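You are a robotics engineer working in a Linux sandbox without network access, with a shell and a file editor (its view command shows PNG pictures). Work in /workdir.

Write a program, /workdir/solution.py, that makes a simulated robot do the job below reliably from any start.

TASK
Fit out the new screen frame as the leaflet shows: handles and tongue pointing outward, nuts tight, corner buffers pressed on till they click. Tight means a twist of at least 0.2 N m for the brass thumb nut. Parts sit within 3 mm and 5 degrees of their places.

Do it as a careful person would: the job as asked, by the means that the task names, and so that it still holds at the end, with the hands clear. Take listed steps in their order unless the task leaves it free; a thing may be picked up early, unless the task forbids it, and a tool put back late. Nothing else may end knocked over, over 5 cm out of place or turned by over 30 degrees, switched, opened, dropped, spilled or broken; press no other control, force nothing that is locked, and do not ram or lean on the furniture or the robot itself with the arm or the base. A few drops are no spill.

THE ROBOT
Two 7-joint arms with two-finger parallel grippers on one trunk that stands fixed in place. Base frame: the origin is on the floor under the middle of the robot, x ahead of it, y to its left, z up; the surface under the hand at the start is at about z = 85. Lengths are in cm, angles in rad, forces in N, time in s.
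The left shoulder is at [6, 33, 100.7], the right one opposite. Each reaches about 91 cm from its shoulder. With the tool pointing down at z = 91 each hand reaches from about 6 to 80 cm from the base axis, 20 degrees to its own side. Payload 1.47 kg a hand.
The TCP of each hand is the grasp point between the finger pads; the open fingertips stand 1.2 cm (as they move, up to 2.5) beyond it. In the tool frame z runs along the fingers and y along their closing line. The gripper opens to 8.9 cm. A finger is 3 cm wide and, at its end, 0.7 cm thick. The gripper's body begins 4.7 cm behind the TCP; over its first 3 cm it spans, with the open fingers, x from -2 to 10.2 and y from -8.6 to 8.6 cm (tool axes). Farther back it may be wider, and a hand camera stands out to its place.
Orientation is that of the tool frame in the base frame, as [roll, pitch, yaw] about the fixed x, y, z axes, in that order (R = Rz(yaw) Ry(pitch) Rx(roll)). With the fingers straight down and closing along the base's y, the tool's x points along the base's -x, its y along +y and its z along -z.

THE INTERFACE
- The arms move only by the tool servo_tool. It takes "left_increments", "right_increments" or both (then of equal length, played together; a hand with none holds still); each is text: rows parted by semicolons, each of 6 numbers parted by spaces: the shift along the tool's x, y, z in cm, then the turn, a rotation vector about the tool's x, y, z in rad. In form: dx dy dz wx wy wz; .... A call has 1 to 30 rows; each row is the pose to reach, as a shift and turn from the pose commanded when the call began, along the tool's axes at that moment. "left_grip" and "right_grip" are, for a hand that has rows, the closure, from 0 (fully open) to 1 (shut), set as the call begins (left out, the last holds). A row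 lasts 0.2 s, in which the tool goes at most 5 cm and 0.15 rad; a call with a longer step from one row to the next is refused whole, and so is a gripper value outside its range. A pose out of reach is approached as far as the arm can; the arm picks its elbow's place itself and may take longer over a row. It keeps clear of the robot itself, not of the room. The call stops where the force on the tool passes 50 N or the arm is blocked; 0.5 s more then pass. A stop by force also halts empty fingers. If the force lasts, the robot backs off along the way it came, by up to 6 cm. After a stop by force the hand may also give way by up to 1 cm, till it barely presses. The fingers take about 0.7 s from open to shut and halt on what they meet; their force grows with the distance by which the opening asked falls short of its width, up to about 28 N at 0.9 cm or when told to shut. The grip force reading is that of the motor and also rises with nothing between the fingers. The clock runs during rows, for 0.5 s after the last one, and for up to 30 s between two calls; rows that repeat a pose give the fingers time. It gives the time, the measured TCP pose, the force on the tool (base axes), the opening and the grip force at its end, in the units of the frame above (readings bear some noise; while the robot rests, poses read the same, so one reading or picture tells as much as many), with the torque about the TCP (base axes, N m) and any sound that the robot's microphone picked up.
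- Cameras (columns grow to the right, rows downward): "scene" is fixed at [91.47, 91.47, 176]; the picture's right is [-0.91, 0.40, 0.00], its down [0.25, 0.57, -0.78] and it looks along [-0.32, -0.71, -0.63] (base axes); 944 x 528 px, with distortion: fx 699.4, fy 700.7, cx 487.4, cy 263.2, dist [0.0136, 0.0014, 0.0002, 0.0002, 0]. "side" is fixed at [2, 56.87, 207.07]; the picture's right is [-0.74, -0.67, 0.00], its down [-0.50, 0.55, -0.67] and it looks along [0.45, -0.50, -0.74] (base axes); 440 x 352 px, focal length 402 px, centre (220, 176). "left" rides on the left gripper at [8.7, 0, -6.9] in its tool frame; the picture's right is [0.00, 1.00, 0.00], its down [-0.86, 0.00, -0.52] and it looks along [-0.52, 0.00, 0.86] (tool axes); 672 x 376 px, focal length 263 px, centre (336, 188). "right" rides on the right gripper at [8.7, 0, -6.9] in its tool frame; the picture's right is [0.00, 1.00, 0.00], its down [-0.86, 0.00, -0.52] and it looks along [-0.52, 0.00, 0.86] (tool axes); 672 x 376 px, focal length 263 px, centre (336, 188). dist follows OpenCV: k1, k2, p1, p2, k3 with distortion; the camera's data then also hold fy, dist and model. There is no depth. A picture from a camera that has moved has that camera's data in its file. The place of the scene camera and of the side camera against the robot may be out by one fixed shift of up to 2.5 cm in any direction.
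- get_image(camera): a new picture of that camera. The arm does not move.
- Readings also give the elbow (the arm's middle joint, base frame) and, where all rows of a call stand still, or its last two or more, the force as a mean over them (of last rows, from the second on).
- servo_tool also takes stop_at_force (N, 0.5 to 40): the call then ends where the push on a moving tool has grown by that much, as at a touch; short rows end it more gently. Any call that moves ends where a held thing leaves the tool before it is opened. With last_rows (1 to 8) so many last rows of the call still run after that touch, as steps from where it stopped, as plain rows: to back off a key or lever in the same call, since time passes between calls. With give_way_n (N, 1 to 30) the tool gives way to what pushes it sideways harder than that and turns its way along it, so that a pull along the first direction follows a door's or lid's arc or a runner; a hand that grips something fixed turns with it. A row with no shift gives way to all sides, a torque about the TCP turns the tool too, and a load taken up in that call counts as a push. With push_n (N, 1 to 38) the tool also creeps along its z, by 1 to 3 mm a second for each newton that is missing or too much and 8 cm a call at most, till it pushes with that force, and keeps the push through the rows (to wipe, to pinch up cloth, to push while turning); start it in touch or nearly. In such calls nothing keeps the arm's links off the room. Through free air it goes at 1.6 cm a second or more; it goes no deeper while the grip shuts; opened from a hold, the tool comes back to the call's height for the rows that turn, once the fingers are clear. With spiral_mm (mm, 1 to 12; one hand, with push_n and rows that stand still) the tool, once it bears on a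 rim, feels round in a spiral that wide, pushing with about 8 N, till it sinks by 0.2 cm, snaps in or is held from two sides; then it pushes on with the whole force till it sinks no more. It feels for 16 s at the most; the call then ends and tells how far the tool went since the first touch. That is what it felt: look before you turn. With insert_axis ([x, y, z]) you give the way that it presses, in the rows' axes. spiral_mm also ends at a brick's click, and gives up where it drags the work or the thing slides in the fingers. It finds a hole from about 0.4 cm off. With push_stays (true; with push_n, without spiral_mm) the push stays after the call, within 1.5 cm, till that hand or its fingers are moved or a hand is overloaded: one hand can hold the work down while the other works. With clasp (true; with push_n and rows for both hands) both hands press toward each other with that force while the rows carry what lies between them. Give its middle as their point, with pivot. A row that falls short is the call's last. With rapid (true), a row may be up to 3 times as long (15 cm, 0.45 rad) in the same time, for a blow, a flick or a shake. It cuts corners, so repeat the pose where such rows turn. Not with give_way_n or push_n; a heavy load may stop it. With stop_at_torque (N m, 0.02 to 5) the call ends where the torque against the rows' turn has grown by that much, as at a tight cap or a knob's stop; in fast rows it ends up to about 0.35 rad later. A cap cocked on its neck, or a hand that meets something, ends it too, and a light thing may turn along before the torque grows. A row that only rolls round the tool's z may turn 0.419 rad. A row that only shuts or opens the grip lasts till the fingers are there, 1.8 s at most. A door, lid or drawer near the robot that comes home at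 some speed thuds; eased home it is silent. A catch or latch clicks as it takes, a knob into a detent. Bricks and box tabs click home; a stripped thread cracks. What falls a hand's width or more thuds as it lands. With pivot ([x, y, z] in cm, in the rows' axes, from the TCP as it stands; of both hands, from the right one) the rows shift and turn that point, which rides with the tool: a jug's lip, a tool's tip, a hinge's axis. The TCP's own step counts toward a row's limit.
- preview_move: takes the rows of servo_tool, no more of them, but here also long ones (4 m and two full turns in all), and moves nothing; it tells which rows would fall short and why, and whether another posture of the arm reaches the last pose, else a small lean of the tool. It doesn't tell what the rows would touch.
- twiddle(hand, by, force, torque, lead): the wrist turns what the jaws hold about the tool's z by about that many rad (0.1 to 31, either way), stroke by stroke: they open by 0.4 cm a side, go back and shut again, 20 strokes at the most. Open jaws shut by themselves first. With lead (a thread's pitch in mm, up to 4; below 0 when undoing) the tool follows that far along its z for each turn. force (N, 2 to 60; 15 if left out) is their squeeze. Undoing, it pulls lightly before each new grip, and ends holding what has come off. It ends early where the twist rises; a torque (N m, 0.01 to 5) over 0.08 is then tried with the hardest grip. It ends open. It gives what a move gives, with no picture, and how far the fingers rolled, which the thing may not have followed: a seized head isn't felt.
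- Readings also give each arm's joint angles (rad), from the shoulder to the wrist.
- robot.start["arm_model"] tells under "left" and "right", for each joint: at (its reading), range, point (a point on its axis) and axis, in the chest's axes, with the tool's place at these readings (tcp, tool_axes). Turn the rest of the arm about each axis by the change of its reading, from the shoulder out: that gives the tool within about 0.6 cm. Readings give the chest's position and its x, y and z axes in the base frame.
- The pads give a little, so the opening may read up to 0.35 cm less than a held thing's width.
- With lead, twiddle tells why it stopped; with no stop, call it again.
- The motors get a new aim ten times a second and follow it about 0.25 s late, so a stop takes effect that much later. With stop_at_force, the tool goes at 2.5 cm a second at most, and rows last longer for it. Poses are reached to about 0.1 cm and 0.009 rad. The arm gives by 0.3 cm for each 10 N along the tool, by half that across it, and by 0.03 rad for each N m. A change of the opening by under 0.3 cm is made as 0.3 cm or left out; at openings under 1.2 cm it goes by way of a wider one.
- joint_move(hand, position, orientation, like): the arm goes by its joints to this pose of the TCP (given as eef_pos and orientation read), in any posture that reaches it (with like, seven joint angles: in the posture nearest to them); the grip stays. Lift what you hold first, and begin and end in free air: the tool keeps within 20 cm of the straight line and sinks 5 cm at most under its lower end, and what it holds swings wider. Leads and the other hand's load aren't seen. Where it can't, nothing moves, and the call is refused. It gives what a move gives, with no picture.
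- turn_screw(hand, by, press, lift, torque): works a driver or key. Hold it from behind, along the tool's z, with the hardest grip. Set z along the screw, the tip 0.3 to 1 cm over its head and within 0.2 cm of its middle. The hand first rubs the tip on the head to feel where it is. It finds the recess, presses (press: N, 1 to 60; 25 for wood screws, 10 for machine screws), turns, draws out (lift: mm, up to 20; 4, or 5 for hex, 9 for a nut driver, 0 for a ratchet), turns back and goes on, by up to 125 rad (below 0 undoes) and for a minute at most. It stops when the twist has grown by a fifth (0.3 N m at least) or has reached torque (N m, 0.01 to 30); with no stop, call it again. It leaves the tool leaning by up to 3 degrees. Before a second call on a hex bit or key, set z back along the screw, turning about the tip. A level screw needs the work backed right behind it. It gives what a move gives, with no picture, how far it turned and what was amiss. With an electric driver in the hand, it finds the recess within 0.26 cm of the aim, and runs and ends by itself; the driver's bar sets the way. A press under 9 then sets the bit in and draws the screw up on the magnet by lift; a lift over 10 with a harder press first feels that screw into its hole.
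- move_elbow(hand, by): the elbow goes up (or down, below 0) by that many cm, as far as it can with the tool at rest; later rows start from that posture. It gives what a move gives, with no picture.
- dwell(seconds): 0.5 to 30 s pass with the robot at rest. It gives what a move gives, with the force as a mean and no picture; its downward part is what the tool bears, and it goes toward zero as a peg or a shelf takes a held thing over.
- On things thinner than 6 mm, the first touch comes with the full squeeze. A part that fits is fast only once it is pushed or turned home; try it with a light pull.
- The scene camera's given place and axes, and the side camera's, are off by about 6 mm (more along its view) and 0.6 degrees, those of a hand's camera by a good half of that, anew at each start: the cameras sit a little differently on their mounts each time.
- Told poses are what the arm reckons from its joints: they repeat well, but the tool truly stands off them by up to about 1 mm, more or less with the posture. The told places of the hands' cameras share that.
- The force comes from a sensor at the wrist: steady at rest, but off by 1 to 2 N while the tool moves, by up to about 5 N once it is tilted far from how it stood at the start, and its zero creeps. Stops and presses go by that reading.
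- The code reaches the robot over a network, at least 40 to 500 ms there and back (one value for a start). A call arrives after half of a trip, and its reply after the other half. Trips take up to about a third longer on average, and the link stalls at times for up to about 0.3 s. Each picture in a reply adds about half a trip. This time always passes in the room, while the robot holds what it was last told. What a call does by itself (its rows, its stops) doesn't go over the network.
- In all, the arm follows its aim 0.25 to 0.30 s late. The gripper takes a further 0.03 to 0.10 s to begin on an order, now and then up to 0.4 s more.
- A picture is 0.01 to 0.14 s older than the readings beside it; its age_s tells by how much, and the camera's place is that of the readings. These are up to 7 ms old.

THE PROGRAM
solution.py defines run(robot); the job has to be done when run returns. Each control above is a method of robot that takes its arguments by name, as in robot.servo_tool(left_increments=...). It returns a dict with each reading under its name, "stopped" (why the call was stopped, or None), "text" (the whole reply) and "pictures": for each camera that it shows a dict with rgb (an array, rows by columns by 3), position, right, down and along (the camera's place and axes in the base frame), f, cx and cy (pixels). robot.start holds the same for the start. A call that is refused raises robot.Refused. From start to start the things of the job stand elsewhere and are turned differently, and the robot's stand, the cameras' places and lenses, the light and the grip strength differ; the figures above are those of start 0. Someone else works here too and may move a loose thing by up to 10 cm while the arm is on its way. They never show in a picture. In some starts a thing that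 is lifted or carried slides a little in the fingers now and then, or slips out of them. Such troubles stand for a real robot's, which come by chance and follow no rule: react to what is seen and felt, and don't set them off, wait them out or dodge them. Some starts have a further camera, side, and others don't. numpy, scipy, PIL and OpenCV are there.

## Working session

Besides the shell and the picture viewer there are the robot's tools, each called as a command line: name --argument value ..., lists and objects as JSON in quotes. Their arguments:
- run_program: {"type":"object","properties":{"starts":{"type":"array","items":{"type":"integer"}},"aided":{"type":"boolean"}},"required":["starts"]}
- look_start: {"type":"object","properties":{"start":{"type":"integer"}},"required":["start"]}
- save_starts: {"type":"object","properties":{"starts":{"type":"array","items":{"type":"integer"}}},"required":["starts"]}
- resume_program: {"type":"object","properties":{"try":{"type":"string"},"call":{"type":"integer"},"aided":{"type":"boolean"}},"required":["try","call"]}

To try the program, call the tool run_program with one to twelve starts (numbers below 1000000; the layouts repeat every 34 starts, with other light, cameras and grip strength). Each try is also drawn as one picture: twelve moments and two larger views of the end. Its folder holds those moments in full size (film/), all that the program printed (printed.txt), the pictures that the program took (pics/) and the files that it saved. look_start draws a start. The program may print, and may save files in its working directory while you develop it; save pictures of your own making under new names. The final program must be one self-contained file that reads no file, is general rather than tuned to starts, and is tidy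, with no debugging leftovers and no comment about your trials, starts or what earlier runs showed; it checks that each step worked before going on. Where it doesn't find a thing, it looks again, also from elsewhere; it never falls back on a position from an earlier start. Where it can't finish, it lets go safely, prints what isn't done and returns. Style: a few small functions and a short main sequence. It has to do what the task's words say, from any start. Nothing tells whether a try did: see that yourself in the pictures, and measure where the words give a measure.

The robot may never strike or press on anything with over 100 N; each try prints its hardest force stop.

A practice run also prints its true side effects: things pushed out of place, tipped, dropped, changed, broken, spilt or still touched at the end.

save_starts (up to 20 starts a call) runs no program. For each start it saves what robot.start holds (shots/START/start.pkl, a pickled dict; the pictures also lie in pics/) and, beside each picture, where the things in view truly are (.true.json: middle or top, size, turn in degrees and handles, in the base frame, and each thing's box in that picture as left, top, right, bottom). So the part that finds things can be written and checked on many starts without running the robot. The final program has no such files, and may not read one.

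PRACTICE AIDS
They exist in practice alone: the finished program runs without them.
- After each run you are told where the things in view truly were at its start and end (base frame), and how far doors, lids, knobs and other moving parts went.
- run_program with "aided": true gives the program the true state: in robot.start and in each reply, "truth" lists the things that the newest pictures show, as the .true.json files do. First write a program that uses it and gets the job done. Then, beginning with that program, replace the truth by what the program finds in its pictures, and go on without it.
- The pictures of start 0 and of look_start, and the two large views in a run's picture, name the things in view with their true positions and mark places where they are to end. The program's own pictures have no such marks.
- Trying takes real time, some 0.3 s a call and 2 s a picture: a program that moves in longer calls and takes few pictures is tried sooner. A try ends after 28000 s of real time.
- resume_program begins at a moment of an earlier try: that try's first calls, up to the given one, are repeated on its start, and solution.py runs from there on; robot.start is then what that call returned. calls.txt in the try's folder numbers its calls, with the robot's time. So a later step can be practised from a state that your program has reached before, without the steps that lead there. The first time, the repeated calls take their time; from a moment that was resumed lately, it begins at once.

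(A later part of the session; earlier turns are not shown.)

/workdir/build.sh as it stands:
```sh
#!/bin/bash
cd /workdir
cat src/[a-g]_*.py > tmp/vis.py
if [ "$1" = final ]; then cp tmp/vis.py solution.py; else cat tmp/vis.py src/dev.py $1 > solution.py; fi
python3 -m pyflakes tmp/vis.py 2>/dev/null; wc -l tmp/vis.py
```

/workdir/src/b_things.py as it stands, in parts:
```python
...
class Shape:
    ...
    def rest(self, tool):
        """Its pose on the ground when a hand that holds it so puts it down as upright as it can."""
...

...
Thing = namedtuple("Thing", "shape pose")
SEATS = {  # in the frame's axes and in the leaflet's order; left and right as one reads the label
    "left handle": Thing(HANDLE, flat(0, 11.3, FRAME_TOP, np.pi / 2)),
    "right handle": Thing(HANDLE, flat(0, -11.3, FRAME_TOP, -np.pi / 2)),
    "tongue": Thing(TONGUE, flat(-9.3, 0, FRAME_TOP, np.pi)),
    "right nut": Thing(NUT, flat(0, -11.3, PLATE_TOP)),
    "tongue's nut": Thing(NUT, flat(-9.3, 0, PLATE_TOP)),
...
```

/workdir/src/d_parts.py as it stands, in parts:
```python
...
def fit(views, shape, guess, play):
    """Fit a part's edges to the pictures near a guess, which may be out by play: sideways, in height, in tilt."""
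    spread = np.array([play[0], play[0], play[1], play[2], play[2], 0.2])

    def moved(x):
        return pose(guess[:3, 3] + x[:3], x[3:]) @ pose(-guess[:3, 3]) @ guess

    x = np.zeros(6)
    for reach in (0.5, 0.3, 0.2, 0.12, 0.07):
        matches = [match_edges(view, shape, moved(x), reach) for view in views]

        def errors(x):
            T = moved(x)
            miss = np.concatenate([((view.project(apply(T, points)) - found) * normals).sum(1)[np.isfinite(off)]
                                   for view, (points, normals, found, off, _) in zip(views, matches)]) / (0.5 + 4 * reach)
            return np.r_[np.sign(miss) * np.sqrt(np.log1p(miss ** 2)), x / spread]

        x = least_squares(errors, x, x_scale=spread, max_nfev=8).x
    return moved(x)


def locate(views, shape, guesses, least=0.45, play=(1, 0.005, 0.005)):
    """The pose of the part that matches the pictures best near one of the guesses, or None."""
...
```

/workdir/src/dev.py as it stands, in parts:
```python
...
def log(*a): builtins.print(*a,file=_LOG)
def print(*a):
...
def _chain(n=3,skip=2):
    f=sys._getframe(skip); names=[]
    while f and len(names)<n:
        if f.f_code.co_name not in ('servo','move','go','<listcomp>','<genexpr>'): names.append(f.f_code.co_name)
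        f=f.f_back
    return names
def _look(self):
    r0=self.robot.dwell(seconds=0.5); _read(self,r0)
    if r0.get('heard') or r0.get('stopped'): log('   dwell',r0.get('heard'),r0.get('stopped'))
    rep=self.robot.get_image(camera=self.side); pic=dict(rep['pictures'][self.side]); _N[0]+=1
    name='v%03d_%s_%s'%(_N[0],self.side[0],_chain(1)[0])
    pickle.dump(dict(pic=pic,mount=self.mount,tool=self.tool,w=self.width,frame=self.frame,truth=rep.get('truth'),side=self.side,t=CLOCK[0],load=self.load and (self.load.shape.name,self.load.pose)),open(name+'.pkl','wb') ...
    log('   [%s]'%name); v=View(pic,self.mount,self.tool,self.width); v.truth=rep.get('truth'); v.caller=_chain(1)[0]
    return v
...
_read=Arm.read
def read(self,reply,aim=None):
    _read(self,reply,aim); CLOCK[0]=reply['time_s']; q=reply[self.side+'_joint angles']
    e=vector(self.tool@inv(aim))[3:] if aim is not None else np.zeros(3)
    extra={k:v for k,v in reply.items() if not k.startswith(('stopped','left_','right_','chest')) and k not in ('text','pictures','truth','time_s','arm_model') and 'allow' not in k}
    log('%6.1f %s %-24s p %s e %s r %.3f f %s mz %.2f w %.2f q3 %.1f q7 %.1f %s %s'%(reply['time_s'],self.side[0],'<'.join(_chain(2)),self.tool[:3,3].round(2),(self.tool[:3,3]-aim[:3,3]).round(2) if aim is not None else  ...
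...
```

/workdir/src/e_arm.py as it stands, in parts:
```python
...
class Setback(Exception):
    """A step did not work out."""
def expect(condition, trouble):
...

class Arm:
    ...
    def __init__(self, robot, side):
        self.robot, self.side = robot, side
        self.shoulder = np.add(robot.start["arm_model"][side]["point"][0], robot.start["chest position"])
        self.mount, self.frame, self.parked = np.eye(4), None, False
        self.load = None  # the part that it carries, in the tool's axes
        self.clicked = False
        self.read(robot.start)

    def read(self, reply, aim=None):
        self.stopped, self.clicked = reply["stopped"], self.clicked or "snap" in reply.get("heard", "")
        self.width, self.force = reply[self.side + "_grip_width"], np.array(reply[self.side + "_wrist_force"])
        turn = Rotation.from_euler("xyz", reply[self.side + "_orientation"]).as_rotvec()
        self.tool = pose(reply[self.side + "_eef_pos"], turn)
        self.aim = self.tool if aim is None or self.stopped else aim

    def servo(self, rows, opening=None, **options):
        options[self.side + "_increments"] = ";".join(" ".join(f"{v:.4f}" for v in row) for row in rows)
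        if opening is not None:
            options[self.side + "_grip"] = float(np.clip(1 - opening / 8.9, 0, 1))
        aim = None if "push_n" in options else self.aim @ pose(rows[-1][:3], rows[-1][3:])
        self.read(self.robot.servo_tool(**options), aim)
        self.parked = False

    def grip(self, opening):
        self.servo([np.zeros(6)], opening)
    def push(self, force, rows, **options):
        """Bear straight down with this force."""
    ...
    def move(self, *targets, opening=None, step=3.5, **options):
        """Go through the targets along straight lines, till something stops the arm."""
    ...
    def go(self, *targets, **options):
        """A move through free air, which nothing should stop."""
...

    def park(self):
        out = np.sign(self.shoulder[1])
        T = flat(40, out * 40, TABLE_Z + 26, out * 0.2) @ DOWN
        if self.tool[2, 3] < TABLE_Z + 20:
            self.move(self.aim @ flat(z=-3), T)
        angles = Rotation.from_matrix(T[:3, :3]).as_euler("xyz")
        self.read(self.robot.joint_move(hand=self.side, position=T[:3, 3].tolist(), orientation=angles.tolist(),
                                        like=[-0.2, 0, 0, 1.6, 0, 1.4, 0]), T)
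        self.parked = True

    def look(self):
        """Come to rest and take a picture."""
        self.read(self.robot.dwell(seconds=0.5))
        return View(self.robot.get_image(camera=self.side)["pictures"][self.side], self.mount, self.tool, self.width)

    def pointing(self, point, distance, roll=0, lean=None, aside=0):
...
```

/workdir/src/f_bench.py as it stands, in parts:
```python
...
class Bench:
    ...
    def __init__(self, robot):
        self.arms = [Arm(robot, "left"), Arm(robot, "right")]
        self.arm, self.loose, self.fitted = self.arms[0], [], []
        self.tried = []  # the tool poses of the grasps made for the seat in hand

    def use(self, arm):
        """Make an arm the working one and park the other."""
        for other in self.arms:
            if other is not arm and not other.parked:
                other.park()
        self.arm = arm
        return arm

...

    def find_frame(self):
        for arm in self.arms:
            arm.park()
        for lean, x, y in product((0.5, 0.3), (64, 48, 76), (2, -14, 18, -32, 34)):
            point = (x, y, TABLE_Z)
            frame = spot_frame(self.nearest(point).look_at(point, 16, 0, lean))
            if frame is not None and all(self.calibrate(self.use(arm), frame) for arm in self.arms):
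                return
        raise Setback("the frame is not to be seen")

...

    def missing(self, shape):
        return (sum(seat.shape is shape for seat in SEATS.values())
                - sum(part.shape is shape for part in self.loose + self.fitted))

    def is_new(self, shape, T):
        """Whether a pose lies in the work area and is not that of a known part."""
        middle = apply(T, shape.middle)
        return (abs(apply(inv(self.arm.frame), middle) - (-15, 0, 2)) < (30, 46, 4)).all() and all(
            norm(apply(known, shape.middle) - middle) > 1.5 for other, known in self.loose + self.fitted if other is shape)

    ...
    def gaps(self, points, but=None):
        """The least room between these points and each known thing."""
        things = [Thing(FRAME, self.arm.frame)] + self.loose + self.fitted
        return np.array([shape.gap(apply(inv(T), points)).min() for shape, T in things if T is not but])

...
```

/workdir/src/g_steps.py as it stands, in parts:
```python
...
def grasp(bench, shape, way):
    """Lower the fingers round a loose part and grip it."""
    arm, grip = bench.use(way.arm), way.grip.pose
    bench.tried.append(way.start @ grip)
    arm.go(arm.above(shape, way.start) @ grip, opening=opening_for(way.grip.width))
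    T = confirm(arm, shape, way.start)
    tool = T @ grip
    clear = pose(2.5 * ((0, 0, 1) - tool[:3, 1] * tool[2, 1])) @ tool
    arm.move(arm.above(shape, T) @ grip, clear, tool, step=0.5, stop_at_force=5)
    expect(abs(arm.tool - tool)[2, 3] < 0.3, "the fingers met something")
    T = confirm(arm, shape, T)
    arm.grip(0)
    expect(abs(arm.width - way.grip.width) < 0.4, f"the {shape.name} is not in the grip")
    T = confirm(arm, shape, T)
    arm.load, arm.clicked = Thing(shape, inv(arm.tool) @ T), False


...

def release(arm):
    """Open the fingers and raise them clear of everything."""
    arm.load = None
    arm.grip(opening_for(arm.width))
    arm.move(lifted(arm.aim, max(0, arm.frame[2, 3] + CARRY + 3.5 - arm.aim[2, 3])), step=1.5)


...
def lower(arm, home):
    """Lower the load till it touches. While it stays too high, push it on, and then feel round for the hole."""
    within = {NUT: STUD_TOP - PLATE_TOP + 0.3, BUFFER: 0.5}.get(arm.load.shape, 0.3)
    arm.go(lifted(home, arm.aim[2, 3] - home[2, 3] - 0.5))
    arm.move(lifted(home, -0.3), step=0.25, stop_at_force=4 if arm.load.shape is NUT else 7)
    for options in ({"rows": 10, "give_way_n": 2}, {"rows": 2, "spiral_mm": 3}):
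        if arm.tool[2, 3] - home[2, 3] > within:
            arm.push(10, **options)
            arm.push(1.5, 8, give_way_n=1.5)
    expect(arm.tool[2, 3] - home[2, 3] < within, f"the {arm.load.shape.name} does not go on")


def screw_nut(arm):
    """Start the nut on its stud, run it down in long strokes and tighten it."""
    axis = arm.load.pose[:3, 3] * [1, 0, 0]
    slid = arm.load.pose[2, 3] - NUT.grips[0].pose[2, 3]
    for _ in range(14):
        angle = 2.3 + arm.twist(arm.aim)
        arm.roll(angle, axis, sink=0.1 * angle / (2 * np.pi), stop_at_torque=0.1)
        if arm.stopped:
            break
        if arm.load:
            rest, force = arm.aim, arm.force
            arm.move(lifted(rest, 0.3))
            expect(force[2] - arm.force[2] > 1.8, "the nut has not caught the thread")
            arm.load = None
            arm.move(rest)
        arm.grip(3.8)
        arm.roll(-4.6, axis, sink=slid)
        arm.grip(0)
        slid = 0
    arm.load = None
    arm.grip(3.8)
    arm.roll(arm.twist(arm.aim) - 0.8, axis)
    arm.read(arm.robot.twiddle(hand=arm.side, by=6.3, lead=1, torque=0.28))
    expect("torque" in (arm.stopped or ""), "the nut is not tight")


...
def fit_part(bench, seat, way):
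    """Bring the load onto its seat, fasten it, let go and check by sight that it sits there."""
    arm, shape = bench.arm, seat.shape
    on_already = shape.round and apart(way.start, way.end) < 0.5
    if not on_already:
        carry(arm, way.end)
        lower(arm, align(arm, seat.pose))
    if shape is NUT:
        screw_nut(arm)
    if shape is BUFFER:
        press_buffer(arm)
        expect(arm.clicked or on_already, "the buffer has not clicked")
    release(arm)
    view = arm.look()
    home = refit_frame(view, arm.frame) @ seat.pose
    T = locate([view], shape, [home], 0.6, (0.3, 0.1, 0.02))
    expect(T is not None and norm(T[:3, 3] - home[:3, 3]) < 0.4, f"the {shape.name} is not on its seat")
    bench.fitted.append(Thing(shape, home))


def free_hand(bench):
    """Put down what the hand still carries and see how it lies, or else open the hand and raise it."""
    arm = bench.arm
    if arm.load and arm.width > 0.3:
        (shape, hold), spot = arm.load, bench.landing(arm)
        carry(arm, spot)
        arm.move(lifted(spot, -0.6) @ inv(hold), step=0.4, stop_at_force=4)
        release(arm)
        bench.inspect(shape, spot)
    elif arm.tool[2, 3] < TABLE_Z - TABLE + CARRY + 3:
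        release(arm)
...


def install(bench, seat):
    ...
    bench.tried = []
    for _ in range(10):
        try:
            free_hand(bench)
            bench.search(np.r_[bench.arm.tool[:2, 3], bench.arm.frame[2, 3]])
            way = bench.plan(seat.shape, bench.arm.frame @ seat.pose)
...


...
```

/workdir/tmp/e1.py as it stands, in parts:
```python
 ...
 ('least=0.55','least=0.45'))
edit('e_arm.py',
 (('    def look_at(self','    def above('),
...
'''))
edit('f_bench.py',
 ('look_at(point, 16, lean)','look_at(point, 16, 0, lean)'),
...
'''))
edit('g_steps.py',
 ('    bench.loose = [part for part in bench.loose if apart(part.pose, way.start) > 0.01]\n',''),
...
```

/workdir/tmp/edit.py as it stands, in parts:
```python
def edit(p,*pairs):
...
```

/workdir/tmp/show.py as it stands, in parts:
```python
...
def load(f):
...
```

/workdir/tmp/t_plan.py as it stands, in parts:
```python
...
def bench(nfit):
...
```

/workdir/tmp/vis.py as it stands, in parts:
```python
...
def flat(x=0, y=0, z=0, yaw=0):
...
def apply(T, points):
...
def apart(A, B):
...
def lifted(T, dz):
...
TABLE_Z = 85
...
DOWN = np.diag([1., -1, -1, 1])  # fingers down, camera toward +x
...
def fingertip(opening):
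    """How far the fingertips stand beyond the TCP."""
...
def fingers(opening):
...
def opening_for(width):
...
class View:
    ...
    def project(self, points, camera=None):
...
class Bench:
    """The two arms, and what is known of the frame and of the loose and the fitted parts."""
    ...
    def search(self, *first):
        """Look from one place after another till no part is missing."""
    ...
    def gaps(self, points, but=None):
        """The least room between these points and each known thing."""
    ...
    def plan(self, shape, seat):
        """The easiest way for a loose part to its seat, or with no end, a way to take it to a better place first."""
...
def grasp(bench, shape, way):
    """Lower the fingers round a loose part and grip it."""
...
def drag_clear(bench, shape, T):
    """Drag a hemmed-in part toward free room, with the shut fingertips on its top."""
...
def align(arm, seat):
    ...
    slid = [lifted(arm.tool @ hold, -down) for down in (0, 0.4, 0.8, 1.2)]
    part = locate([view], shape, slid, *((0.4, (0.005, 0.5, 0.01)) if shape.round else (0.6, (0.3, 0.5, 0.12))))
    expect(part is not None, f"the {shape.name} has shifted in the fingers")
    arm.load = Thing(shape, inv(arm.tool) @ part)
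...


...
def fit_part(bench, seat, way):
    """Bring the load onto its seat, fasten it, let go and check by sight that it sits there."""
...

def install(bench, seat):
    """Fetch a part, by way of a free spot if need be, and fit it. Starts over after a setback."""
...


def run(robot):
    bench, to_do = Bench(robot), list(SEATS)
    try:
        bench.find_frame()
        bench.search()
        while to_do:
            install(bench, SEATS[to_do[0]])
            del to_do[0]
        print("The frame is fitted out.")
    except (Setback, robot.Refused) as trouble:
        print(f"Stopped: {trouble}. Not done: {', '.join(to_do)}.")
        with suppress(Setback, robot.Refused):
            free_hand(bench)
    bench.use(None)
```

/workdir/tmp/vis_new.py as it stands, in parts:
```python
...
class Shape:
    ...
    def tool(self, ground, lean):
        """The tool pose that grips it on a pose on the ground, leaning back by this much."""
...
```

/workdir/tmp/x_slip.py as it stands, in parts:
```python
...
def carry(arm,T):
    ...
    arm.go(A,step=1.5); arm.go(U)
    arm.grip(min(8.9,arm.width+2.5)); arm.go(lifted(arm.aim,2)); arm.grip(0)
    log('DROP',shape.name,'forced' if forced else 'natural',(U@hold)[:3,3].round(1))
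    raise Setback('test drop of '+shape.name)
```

```bash
cd /workdir; cat > tmp/e2.py <<'E'
from edit import edit
edit('e_arm.py',
 ('''        self.load = None  # the part that it carries, in the tool's axes
        self.clicked = False
''','''        self.load, self.load_width = None, 0  # the part that it carries, in the tool's axes
        self.clicked, self.tare = False, 0  # the tare is the upward force at the last look
'''),
 ('''        self.aim = self.tool if aim is None or self.stopped else aim
''','''        self.aim = self.tool if aim is None or self.stopped else aim
        if self.load and self.width < self.load_width - 0.5:
            self.load = None
            raise Setback("the part has slipped out of the fingers")
'''),
 ('''        self.read(self.robot.servo_tool(**options), aim)
        self.parked = False
''','''        self.parked = False
        self.read(self.robot.servo_tool(**options), aim)
'''),
 ('''        self.read(self.robot.dwell(seconds=0.5))
''','''        self.read(self.robot.dwell(seconds=0.5))
        self.tare = self.force[2]
'''))
edit('f_bench.py',
 ('''        self.arm, self.loose, self.fitted = self.arms[0], [], []
''','''        self.arm, self.loose = self.arms[0], []
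        self.fitted = []  # the seats that are done
'''),
 ('''    def find_frame(self):
        for arm in self.arms:
            arm.park()
''','''    def find_frame(self):
        """Forget the loose parts, and find and measure the frame."""
        self.loose = []
        self.use(None)
'''),
 ('''    def missing(self, shape):''','''    def parts(self):
        return self.loose + [Thing(shape, self.arm.frame @ seat) for shape, seat in self.fitted]

    def missing(self, shape):'''),
 ('''        return (sum(seat.shape is shape for seat in SEATS.values())
                - sum(part.shape is shape for part in self.loose + self.fitted))''',
  '''        return sum(seat.shape is shape for seat in SEATS.values()) - sum(part.shape is shape for part in self.parts())'''),
 ('in self.loose + self.fitted if other is shape)','in self.parts() if other is shape)'),
 ('+ self.loose + self.fitted\n','+ self.parts()\n'),
 ('''        self.arm = arm
''','''        self.arm = arm or self.arm
'''),
 ('Make an arm the working one and park the other.','Make an arm, or none, the working one and park the rest.'))
edit('g_steps.py',
 ('arm.load, arm.clicked = Thing(shape, inv(arm.tool) @ T), False','arm.load, arm.load_width, arm.clicked = Thing(shape, inv(arm.tool) @ T), arm.width, False'),
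 (('    for options in ({"rows": 10','def screw_nut'),
'''    for help_on in ({"rows": 10, "give_way_n": 2}, {"rows": 2, "spiral_mm": 3}, None):
        arm.push(1.5, 8, give_way_n=1.5)
        if arm.tool[2, 3] - home[2, 3] < within:
            return
        expect(help_on, f"the {arm.load.shape.name} does not go on")
        arm.push(10, **help_on)


'''),
 ('''            rest, force = arm.aim, arm.force
''','''            rest = arm.aim
'''),
 ('expect(force[2] - arm.force[2] > 1.8,','expect(arm.tare - arm.force[2] > 1.3,'),
 ('bench.fitted.append(Thing(shape, home))','bench.fitted.append(seat)'),
 ('if arm.load and arm.width > 0.3:','if arm.load:'),
 ('''        release(arm)
    arm.load = None

''','''        release(arm)

'''),
 ('''    for _ in range(10):
        try:
            free_hand(bench)
''','''    for attempt in range(16):
        try:
            free_hand(bench)
            if attempt == 8:
                bench.find_frame()
'''))
edit('dev.py',
 ('r0=self.robot.dwell(seconds=0.5); _read(self,r0)','r0=self.robot.dwell(seconds=0.5); _read(self,r0); self.tare=self.force[2]'),
 ('''    _read(self,reply,aim); CLOCK[0]''','''    try: _read(self,reply,aim)
    finally: _logread(self,reply,aim)
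def _logread(self,reply,aim):
    CLOCK[0]'''),
 ("'<listcomp>','<genexpr>')","'<listcomp>','<genexpr>','read')"))
edit('/workdir/tmp/x_slip.py',
 ('''    arm.grip(min(8.9,arm.width+2.5)); arm.go(lifted(arm.aim,2)); arm.grip(0)
''',''),
 ("    raise Setback('test drop","    arm.load=None; arm.grip(min(8.9,arm.width+2.5)); arm.go(lifted(arm.aim,2)); arm.grip(0)\n    raise Setback('test drop"))
E
cd tmp; python3 e2.py; cd ..; ./build.sh; for s in 46 48 49 57; do echo "== $s"; grep -E "^####|^DROP|^== plan.*tilt [1-9]|^== plan.*False|drag_clear" runs/031_start$s/log.txt | grep -v "test drop" | awk '/DROP nut/{p=1} /DROP buffer/{p=0} p' | cut -c1-118 | head -20; done
```

```text
920 tmp/vis.py
== 46
DROP nut forced [58.   0.9 92.9]
== plan nut left cost 4.1 gc 0.0 w 2.6 lean 0 [58.7  2.1 89.9] tilt 8 sl 8 tw -1.1 -> [58.2  1.  89.8] cpu 0.1
== plan nut right cost 53.4 gc 0.0 w 2.6 lean 0 [ 67.  -19.   86.3] tilt 0 sl 0 tw 1.2 -> False cpu 2.1
== 48
DROP nut forced [ 67.1 -17.3  92.8]
#### Trying again: the nut has not caught the thread
#### Trying again: the fingers met something
#### Trying again: the fingers met something
== plan nut right cost 56.9 gc 3.3 w 2.6 lean 0 [ 67.2 -19.   86.3] tilt 0 sl 0 tw -1.1 -> False cpu 3.5
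== plan nut left cost 71.3 gc 5.0 w 2.6 lean 60 [ 66.4 -17.1  87.6] tilt 91 sl 31 tw -2.3 -> False cpu 1.3
1533.5 r drag_clear<install       p [ 65.64 -18.32  97.58] e [ 0.03 -0.2   0.03] r 0.008 f [-0.5 -1.2  0. ] mz -0.01 w
1537.7 r drag_clear<install       p [ 65.62 -18.39  91.18] e [ 0.01 -0.27  1.18] r 0.008 f [-0.8 -1.7  0.8] mz 0.01 w 
1541.5 r drag_clear<install       p [ 65.72 -21.05  88.72] e  r 0.000 f [-0.8  1.7  4. ] mz -0.04 w 0.00 q3 0.2 q7 0.4
== plan nut left cost 70.0 gc 5.0 w 2.6 lean 60 [ 66.4 -17.1  87.5] tilt 90 sl 30 tw -2.3 -> False cpu 1.3
1574.8 r drag_clear<install       p [ 65.59 -18.05  97.5 ] e [-0.01  0.05  0.  ] r 0.005 f [-0.4 -0.8  0.3] mz 0.01 w 
1578.9 r drag_clear<install       p [ 65.61 -18.06  91.21] e [0.01 0.04 1.25] r 0.005 f [-0.8 -1.   0.7] mz 0.01 w 0.0
1582.8 r drag_clear<install       p [ 65.62 -21.05  89.85] e  r 0.000 f [-0.7 -1.6  0.3] mz 0.01 w 0.00 q3 -0.1 q7 0.3
== plan nut left cost 67.0 gc 5.0 w 2.6 lean 60 [ 66.5 -18.   87.5] tilt 89 sl 30 tw -2.3 -> False cpu 1.3
1618.4 r drag_clear<install       p [ 65.78 -18.89  97.47] e [ 0.03  0.02 -0.  ] r 0.001 f [-0.4 -1.2  0.3] mz 0.01 w 
1622.5 r drag_clear<install       p [ 65.72 -18.94  91.21] e [-0.03 -0.03  1.29] r 0.002 f [-0.7 -1.   1.3] mz 0.00 w 
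1626.3 r drag_clear<install       p [ 65.77 -21.98  89.88] e  r 0.000 f [-0.4 -0.8  0.7] mz 0.01 w 0.00 q3 0.1 q7 0.4 
== plan nut right cost 66.0 gc 8.8 w 2.6 lean 75 [ 66.6 -18.8  87.5] tilt 90 sl 24 tw 2.9 -> False cpu 1.3
== 49
DROP nut forced [ 67.  -17.1  92.8]
== plan nut right cost 69.1 gc 7.8 w 2.6 lean 60 [ 66.4 -17.   87.6] tilt 90 sl 31 tw 2.9 -> False cpu 1.4
1029.8 r drag_clear<install       p [ 65.67 -17.87  97.61] e [0.02 0.04 0.04] r 0.006 f [ 0.6 -0.1  0.7] mz 0.01 w 0.0
1034.2 r drag_clear<install       p [ 65.71 -17.87  91.11] e [0.06 0.04 1.08] r 0.002 f [-0.3 -0.4  1. ] mz 0.02 w 0.0
1038.1 r drag_clear<install       p [ 65.7  -20.97  89.76] e  r 0.000 f [ 0.4 -0.2  0.7] mz 0.02 w 0.00 q3 0.2 q7 0.4 
== plan nut left cost 32.8 gc 0.0 w 2.6 lean 40 [ 66.6 -17.4  86.8] tilt 46 sl 32 tw -1.3 -> False cpu 2.3
#### Trying again: the fingers met something
== plan nut right cost 61.6 gc 0.0 w 2.6 lean 40 [ 66.7 -17.8  86.9] tilt 53 sl 13 tw 2.9 -> False cpu 2.6
1128.0 r drag_clear<install       p [ 66.07 -18.62  97.47] e [-0.04  0.02 -0.05] r 0.007 f [ 0.4 -0.5  0.3] mz 0.03 w 
1132.4 r drag_clear<install       p [ 66.07 -18.64  91.11] e [-0.04 -0.    1.34] r 0.006 f [ 0.2 -0.2  0.7] mz 0.02 w 
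1136.3 r drag_clear<install       p [ 66.08 -21.58  89.74] e  r 0.000 f [0.5 0.1 0.1] mz 0.03 w 0.00 q3 -0.1 q7 0.3  
== plan nut right cost 97.4 gc 39.8 w 2.6 lean -60 [ 67.3 -18.2  87.5] tilt 90 sl 35 tw -0.2 -> False cpu 1.3
== plan nut left cost 86.9 gc 32.3 w 2.6 lean 150 [49.9  8.  87.8] tilt 179 sl 31 tw -1.5 -> False cpu 1.9
== plan nut right cost 32.6 gc 7.9 w 2.6 lean 75 [52.2 -6.1 87.5] tilt 89 sl 17 tw 0.2 -> False cpu 1.7
== 57
DROP nut forced [ 67.  -20.3  92.9]
== plan nut right cost 60.7 gc 6.0 w 2.6 lean 75 [ 66.8 -22.1  87.5] tilt 90 sl 16 tw -1.7 -> False cpu 1.3
#### Trying again: the nut is not tight
#### Trying again: the buffer is no longer there
```

```bash
cd /workdir; awk 'length>120{print FILENAME": "FNR": "$0}' src/[a-g]_*.py; python3 - <<'E'
import ast,re,collections
s=open('tmp/vis.py').read(); t=ast.parse(s)
defs=set()
for n in ast.walk(t):
    if isinstance(n,(ast.FunctionDef,ast.ClassDef)): defs.add(n.name)
    if isinstance(n,ast.Name) and isinstance(n.ctx,ast.Store): defs.add(n.id)
    if isinstance(n,ast.Attribute) and isinstance(n.ctx,ast.Store): defs.add(n.attr)
    if isinstance(n,ast.alias): defs.add(n.asname or n.name)
    if isinstance(n,ast.arg): defs.add(n.arg)
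w=collections.Counter(re.findall(r'\w+',s)); print([d for d in defs if w[d]<2])
print(sorted(((n.end_lineno-n.lineno+1,n.name) for n in ast.walk(t) if isinstance(n,ast.FunctionDef)),reverse=True)[:10])
E
```

```text
src/d_parts.py: 103:                                    for view, (points, normals, found, off, _) in zip(views, matches)]) / (0.5 + 4 * reach)
['__post_init__']
[(24, 'screw_nut'), (20, 'match_edges'), (20, 'install'), (20, 'edges'), (19, 'stance'), (19, 'plan'), (19, 'fit'), (18, 'fit_part'), (17, 'hole_guesses'), (15, 'spot_frame')]
```

```bash
cd /workdir; cat > tmp/e3.py <<'E'
from edit import edit
edit('d_parts.py',
 (('            miss = np.concatenate([((view','        x = least_squares(errors, x, x_scale'),
'''            misses = [((view.project(apply(T, points)) - found) * normals).sum(1)[np.isfinite(off)]
                      for view, (points, normals, found, off, _) in zip(views, matches)]
            miss = np.concatenate(misses) / (0.5 + 4 * reach)
            return np.r_[np.sign(miss) * np.sqrt(np.log1p(miss ** 2)), x / spread]

'''))
edit('e_arm.py',
 (('    def park(self):','    def look(self):'),
'''    def park(self):
        """Wait at the side, clear of the work, in an easy posture."""
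        out = np.sign(self.shoulder[1])
        T = flat(40, out * 40, TABLE_Z + 26, out * 0.2) @ DOWN
        if self.tool[2, 3] < TABLE_Z + 20:
            self.move(self.aim @ flat(z=-3), T)
        angles = Rotation.from_matrix(T[:3, :3]).as_euler("xyz")
        try:
            self.read(self.robot.joint_move(hand=self.side, position=T[:3, 3].tolist(), orientation=angles.tolist(),
                                            like=[-0.2, 0, 0, 1.6, 0, 1.4, 0]), T)
        except self.robot.Refused:
            self.move(T)
        self.parked = True

'''))
edit('g_steps.py',
 ('''    part = locate([view], shape, slid, *((0.4, (0.005, 0.5, 0.01)) if shape.round else (0.6, (0.3, 0.5, 0.12))))
''','''    least, play = (0.4, (0.005, 0.5, 0.01)) if shape.round else (0.6, (0.3, 0.5, 0.12))
    part = locate([view], shape, slid, least, play)
'''),
 (('def install(bench, seat):','def run(robot):'),
'''def try_seat(bench, seat):
    """Fetch a part and fit it; one that lies awkwardly is only got ready for the next try."""
    bench.search(np.r_[bench.arm.tool[:2, 3], bench.arm.frame[2, 3]])
    way = bench.plan(seat.shape, bench.arm.frame @ seat.pose)
    bench.loose = [part for part in bench.loose if apart(part.pose, way.start) > 0.01]
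    if bench.gaps(apply(way.start @ way.grip.pose, fingers(opening_for(way.grip.width)))).min() < 0:
        return drag_clear(bench, seat.shape, way.start)
    grasp(bench, seat.shape, way)
    if way.end is not None:
        fit_part(bench, seat, way)


def install(bench, name):
    """Work at one seat till it is done. After many setbacks, look at everything anew."""
    bench.tried = []
    for attempt in range(16):
        try:
            free_hand(bench)
            if attempt == 8:
                bench.find_frame()
            try_seat(bench, SEATS[name])
        except (Setback, bench.arm.robot.Refused) as trouble:
            print(f"Setback with the {name}: {trouble}")
        if any(seat is SEATS[name] for seat in bench.fitted):
            return
    raise Setback(f"the {name} could not be fitted")


'''),
 (('def run(robot):',None),
'''def run(robot):
    bench = Bench(robot)
    try:
        bench.find_frame()
        bench.search()
        for name in SEATS:
            install(bench, name)
        print("The frame is fitted out.")
    except (Setback, robot.Refused) as trouble:
        print(f"Stopped: {trouble}. Not done: {', '.join(list(SEATS)[len(bench.fitted):])}.")
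        with suppress(Setback, robot.Refused):
            free_hand(bench)
    bench.use(None)
'''))
E
cd tmp; python3 e3.py; cd ..; sed -i 's/grep -E "^####|/grep -E "^####|^SHOVE|/' tmp/summ.sh
cat > tmp/x_shove.py <<'E'

_install=install
def install(bench,name):
    if name=='tongue' and int(abs(bench.arm.robot.start['left_eef_pos'][0])*100)%2==0:
        arm=bench.use(bench.arms[1]); p=apply(arm.frame,(-5,-5,0.9))
        T=flat(*p,0)@DOWN@flat(z=-fingertip(0))
        arm.go(lifted(T,8),opening=0); arm.go(T,step=1); arm.move(flat(-4.5,0,0)@T,step=0.5); arm.move(flat(1,0,0)@arm.aim,flat(1,0,8)@arm.aim,step=1)
        log('SHOVE')
    return _install(bench,name)
E
cat tmp/x_slip.py tmp/x_shove.py > tmp/x_both.py; ./build.sh tmp/x_shove.py; awk 'length>120' tmp/vis.py; for s in 34 35 36 37 38 39 40 41 42 43 44 45; do f=$(ls runs/*_start$s/log.txt 2>/dev/null| tail -1); [ -n "$f" ] && echo -n "$s:$(head -1 $f | grep -o 'p \[ *[0-9.]*') "; done
```

```text
931 tmp/vis.py
34:p [ 35.51 35:p [ 34.91 36:p [ 37.47 37:p [ 37.23 38:p [56.93 39:p [ 36.83 40:p [ 36.13 41:p [55.37 42:p [ 39.99 43:p [ 36.18 44:p [65.2 45:p [ 36.8 
```

```bash
cd /workdir; sed -i "s/int(abs(bench.arm.robot.start\['left_eef_pos'\]\[0\])\*100)%2==0/round(bench.arm.robot.start['left_eef_pos'][0],2) in (34.91,37.47)/" tmp/x_shove.py; cat tmp/x_slip.py tmp/x_shove.py > tmp/x_both.py; ./build.sh tmp/x_both.py; python3 -c "import ast;ast.parse(open('solution.py').read())"; python3 tmp/t_drag.py 2>&1 | tail -1
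```

```text
931 tmp/vis.py
     [70.3  6.9 90.2] 4 gap 1.94 {'step': 0.2, 'push_n': 4}
```

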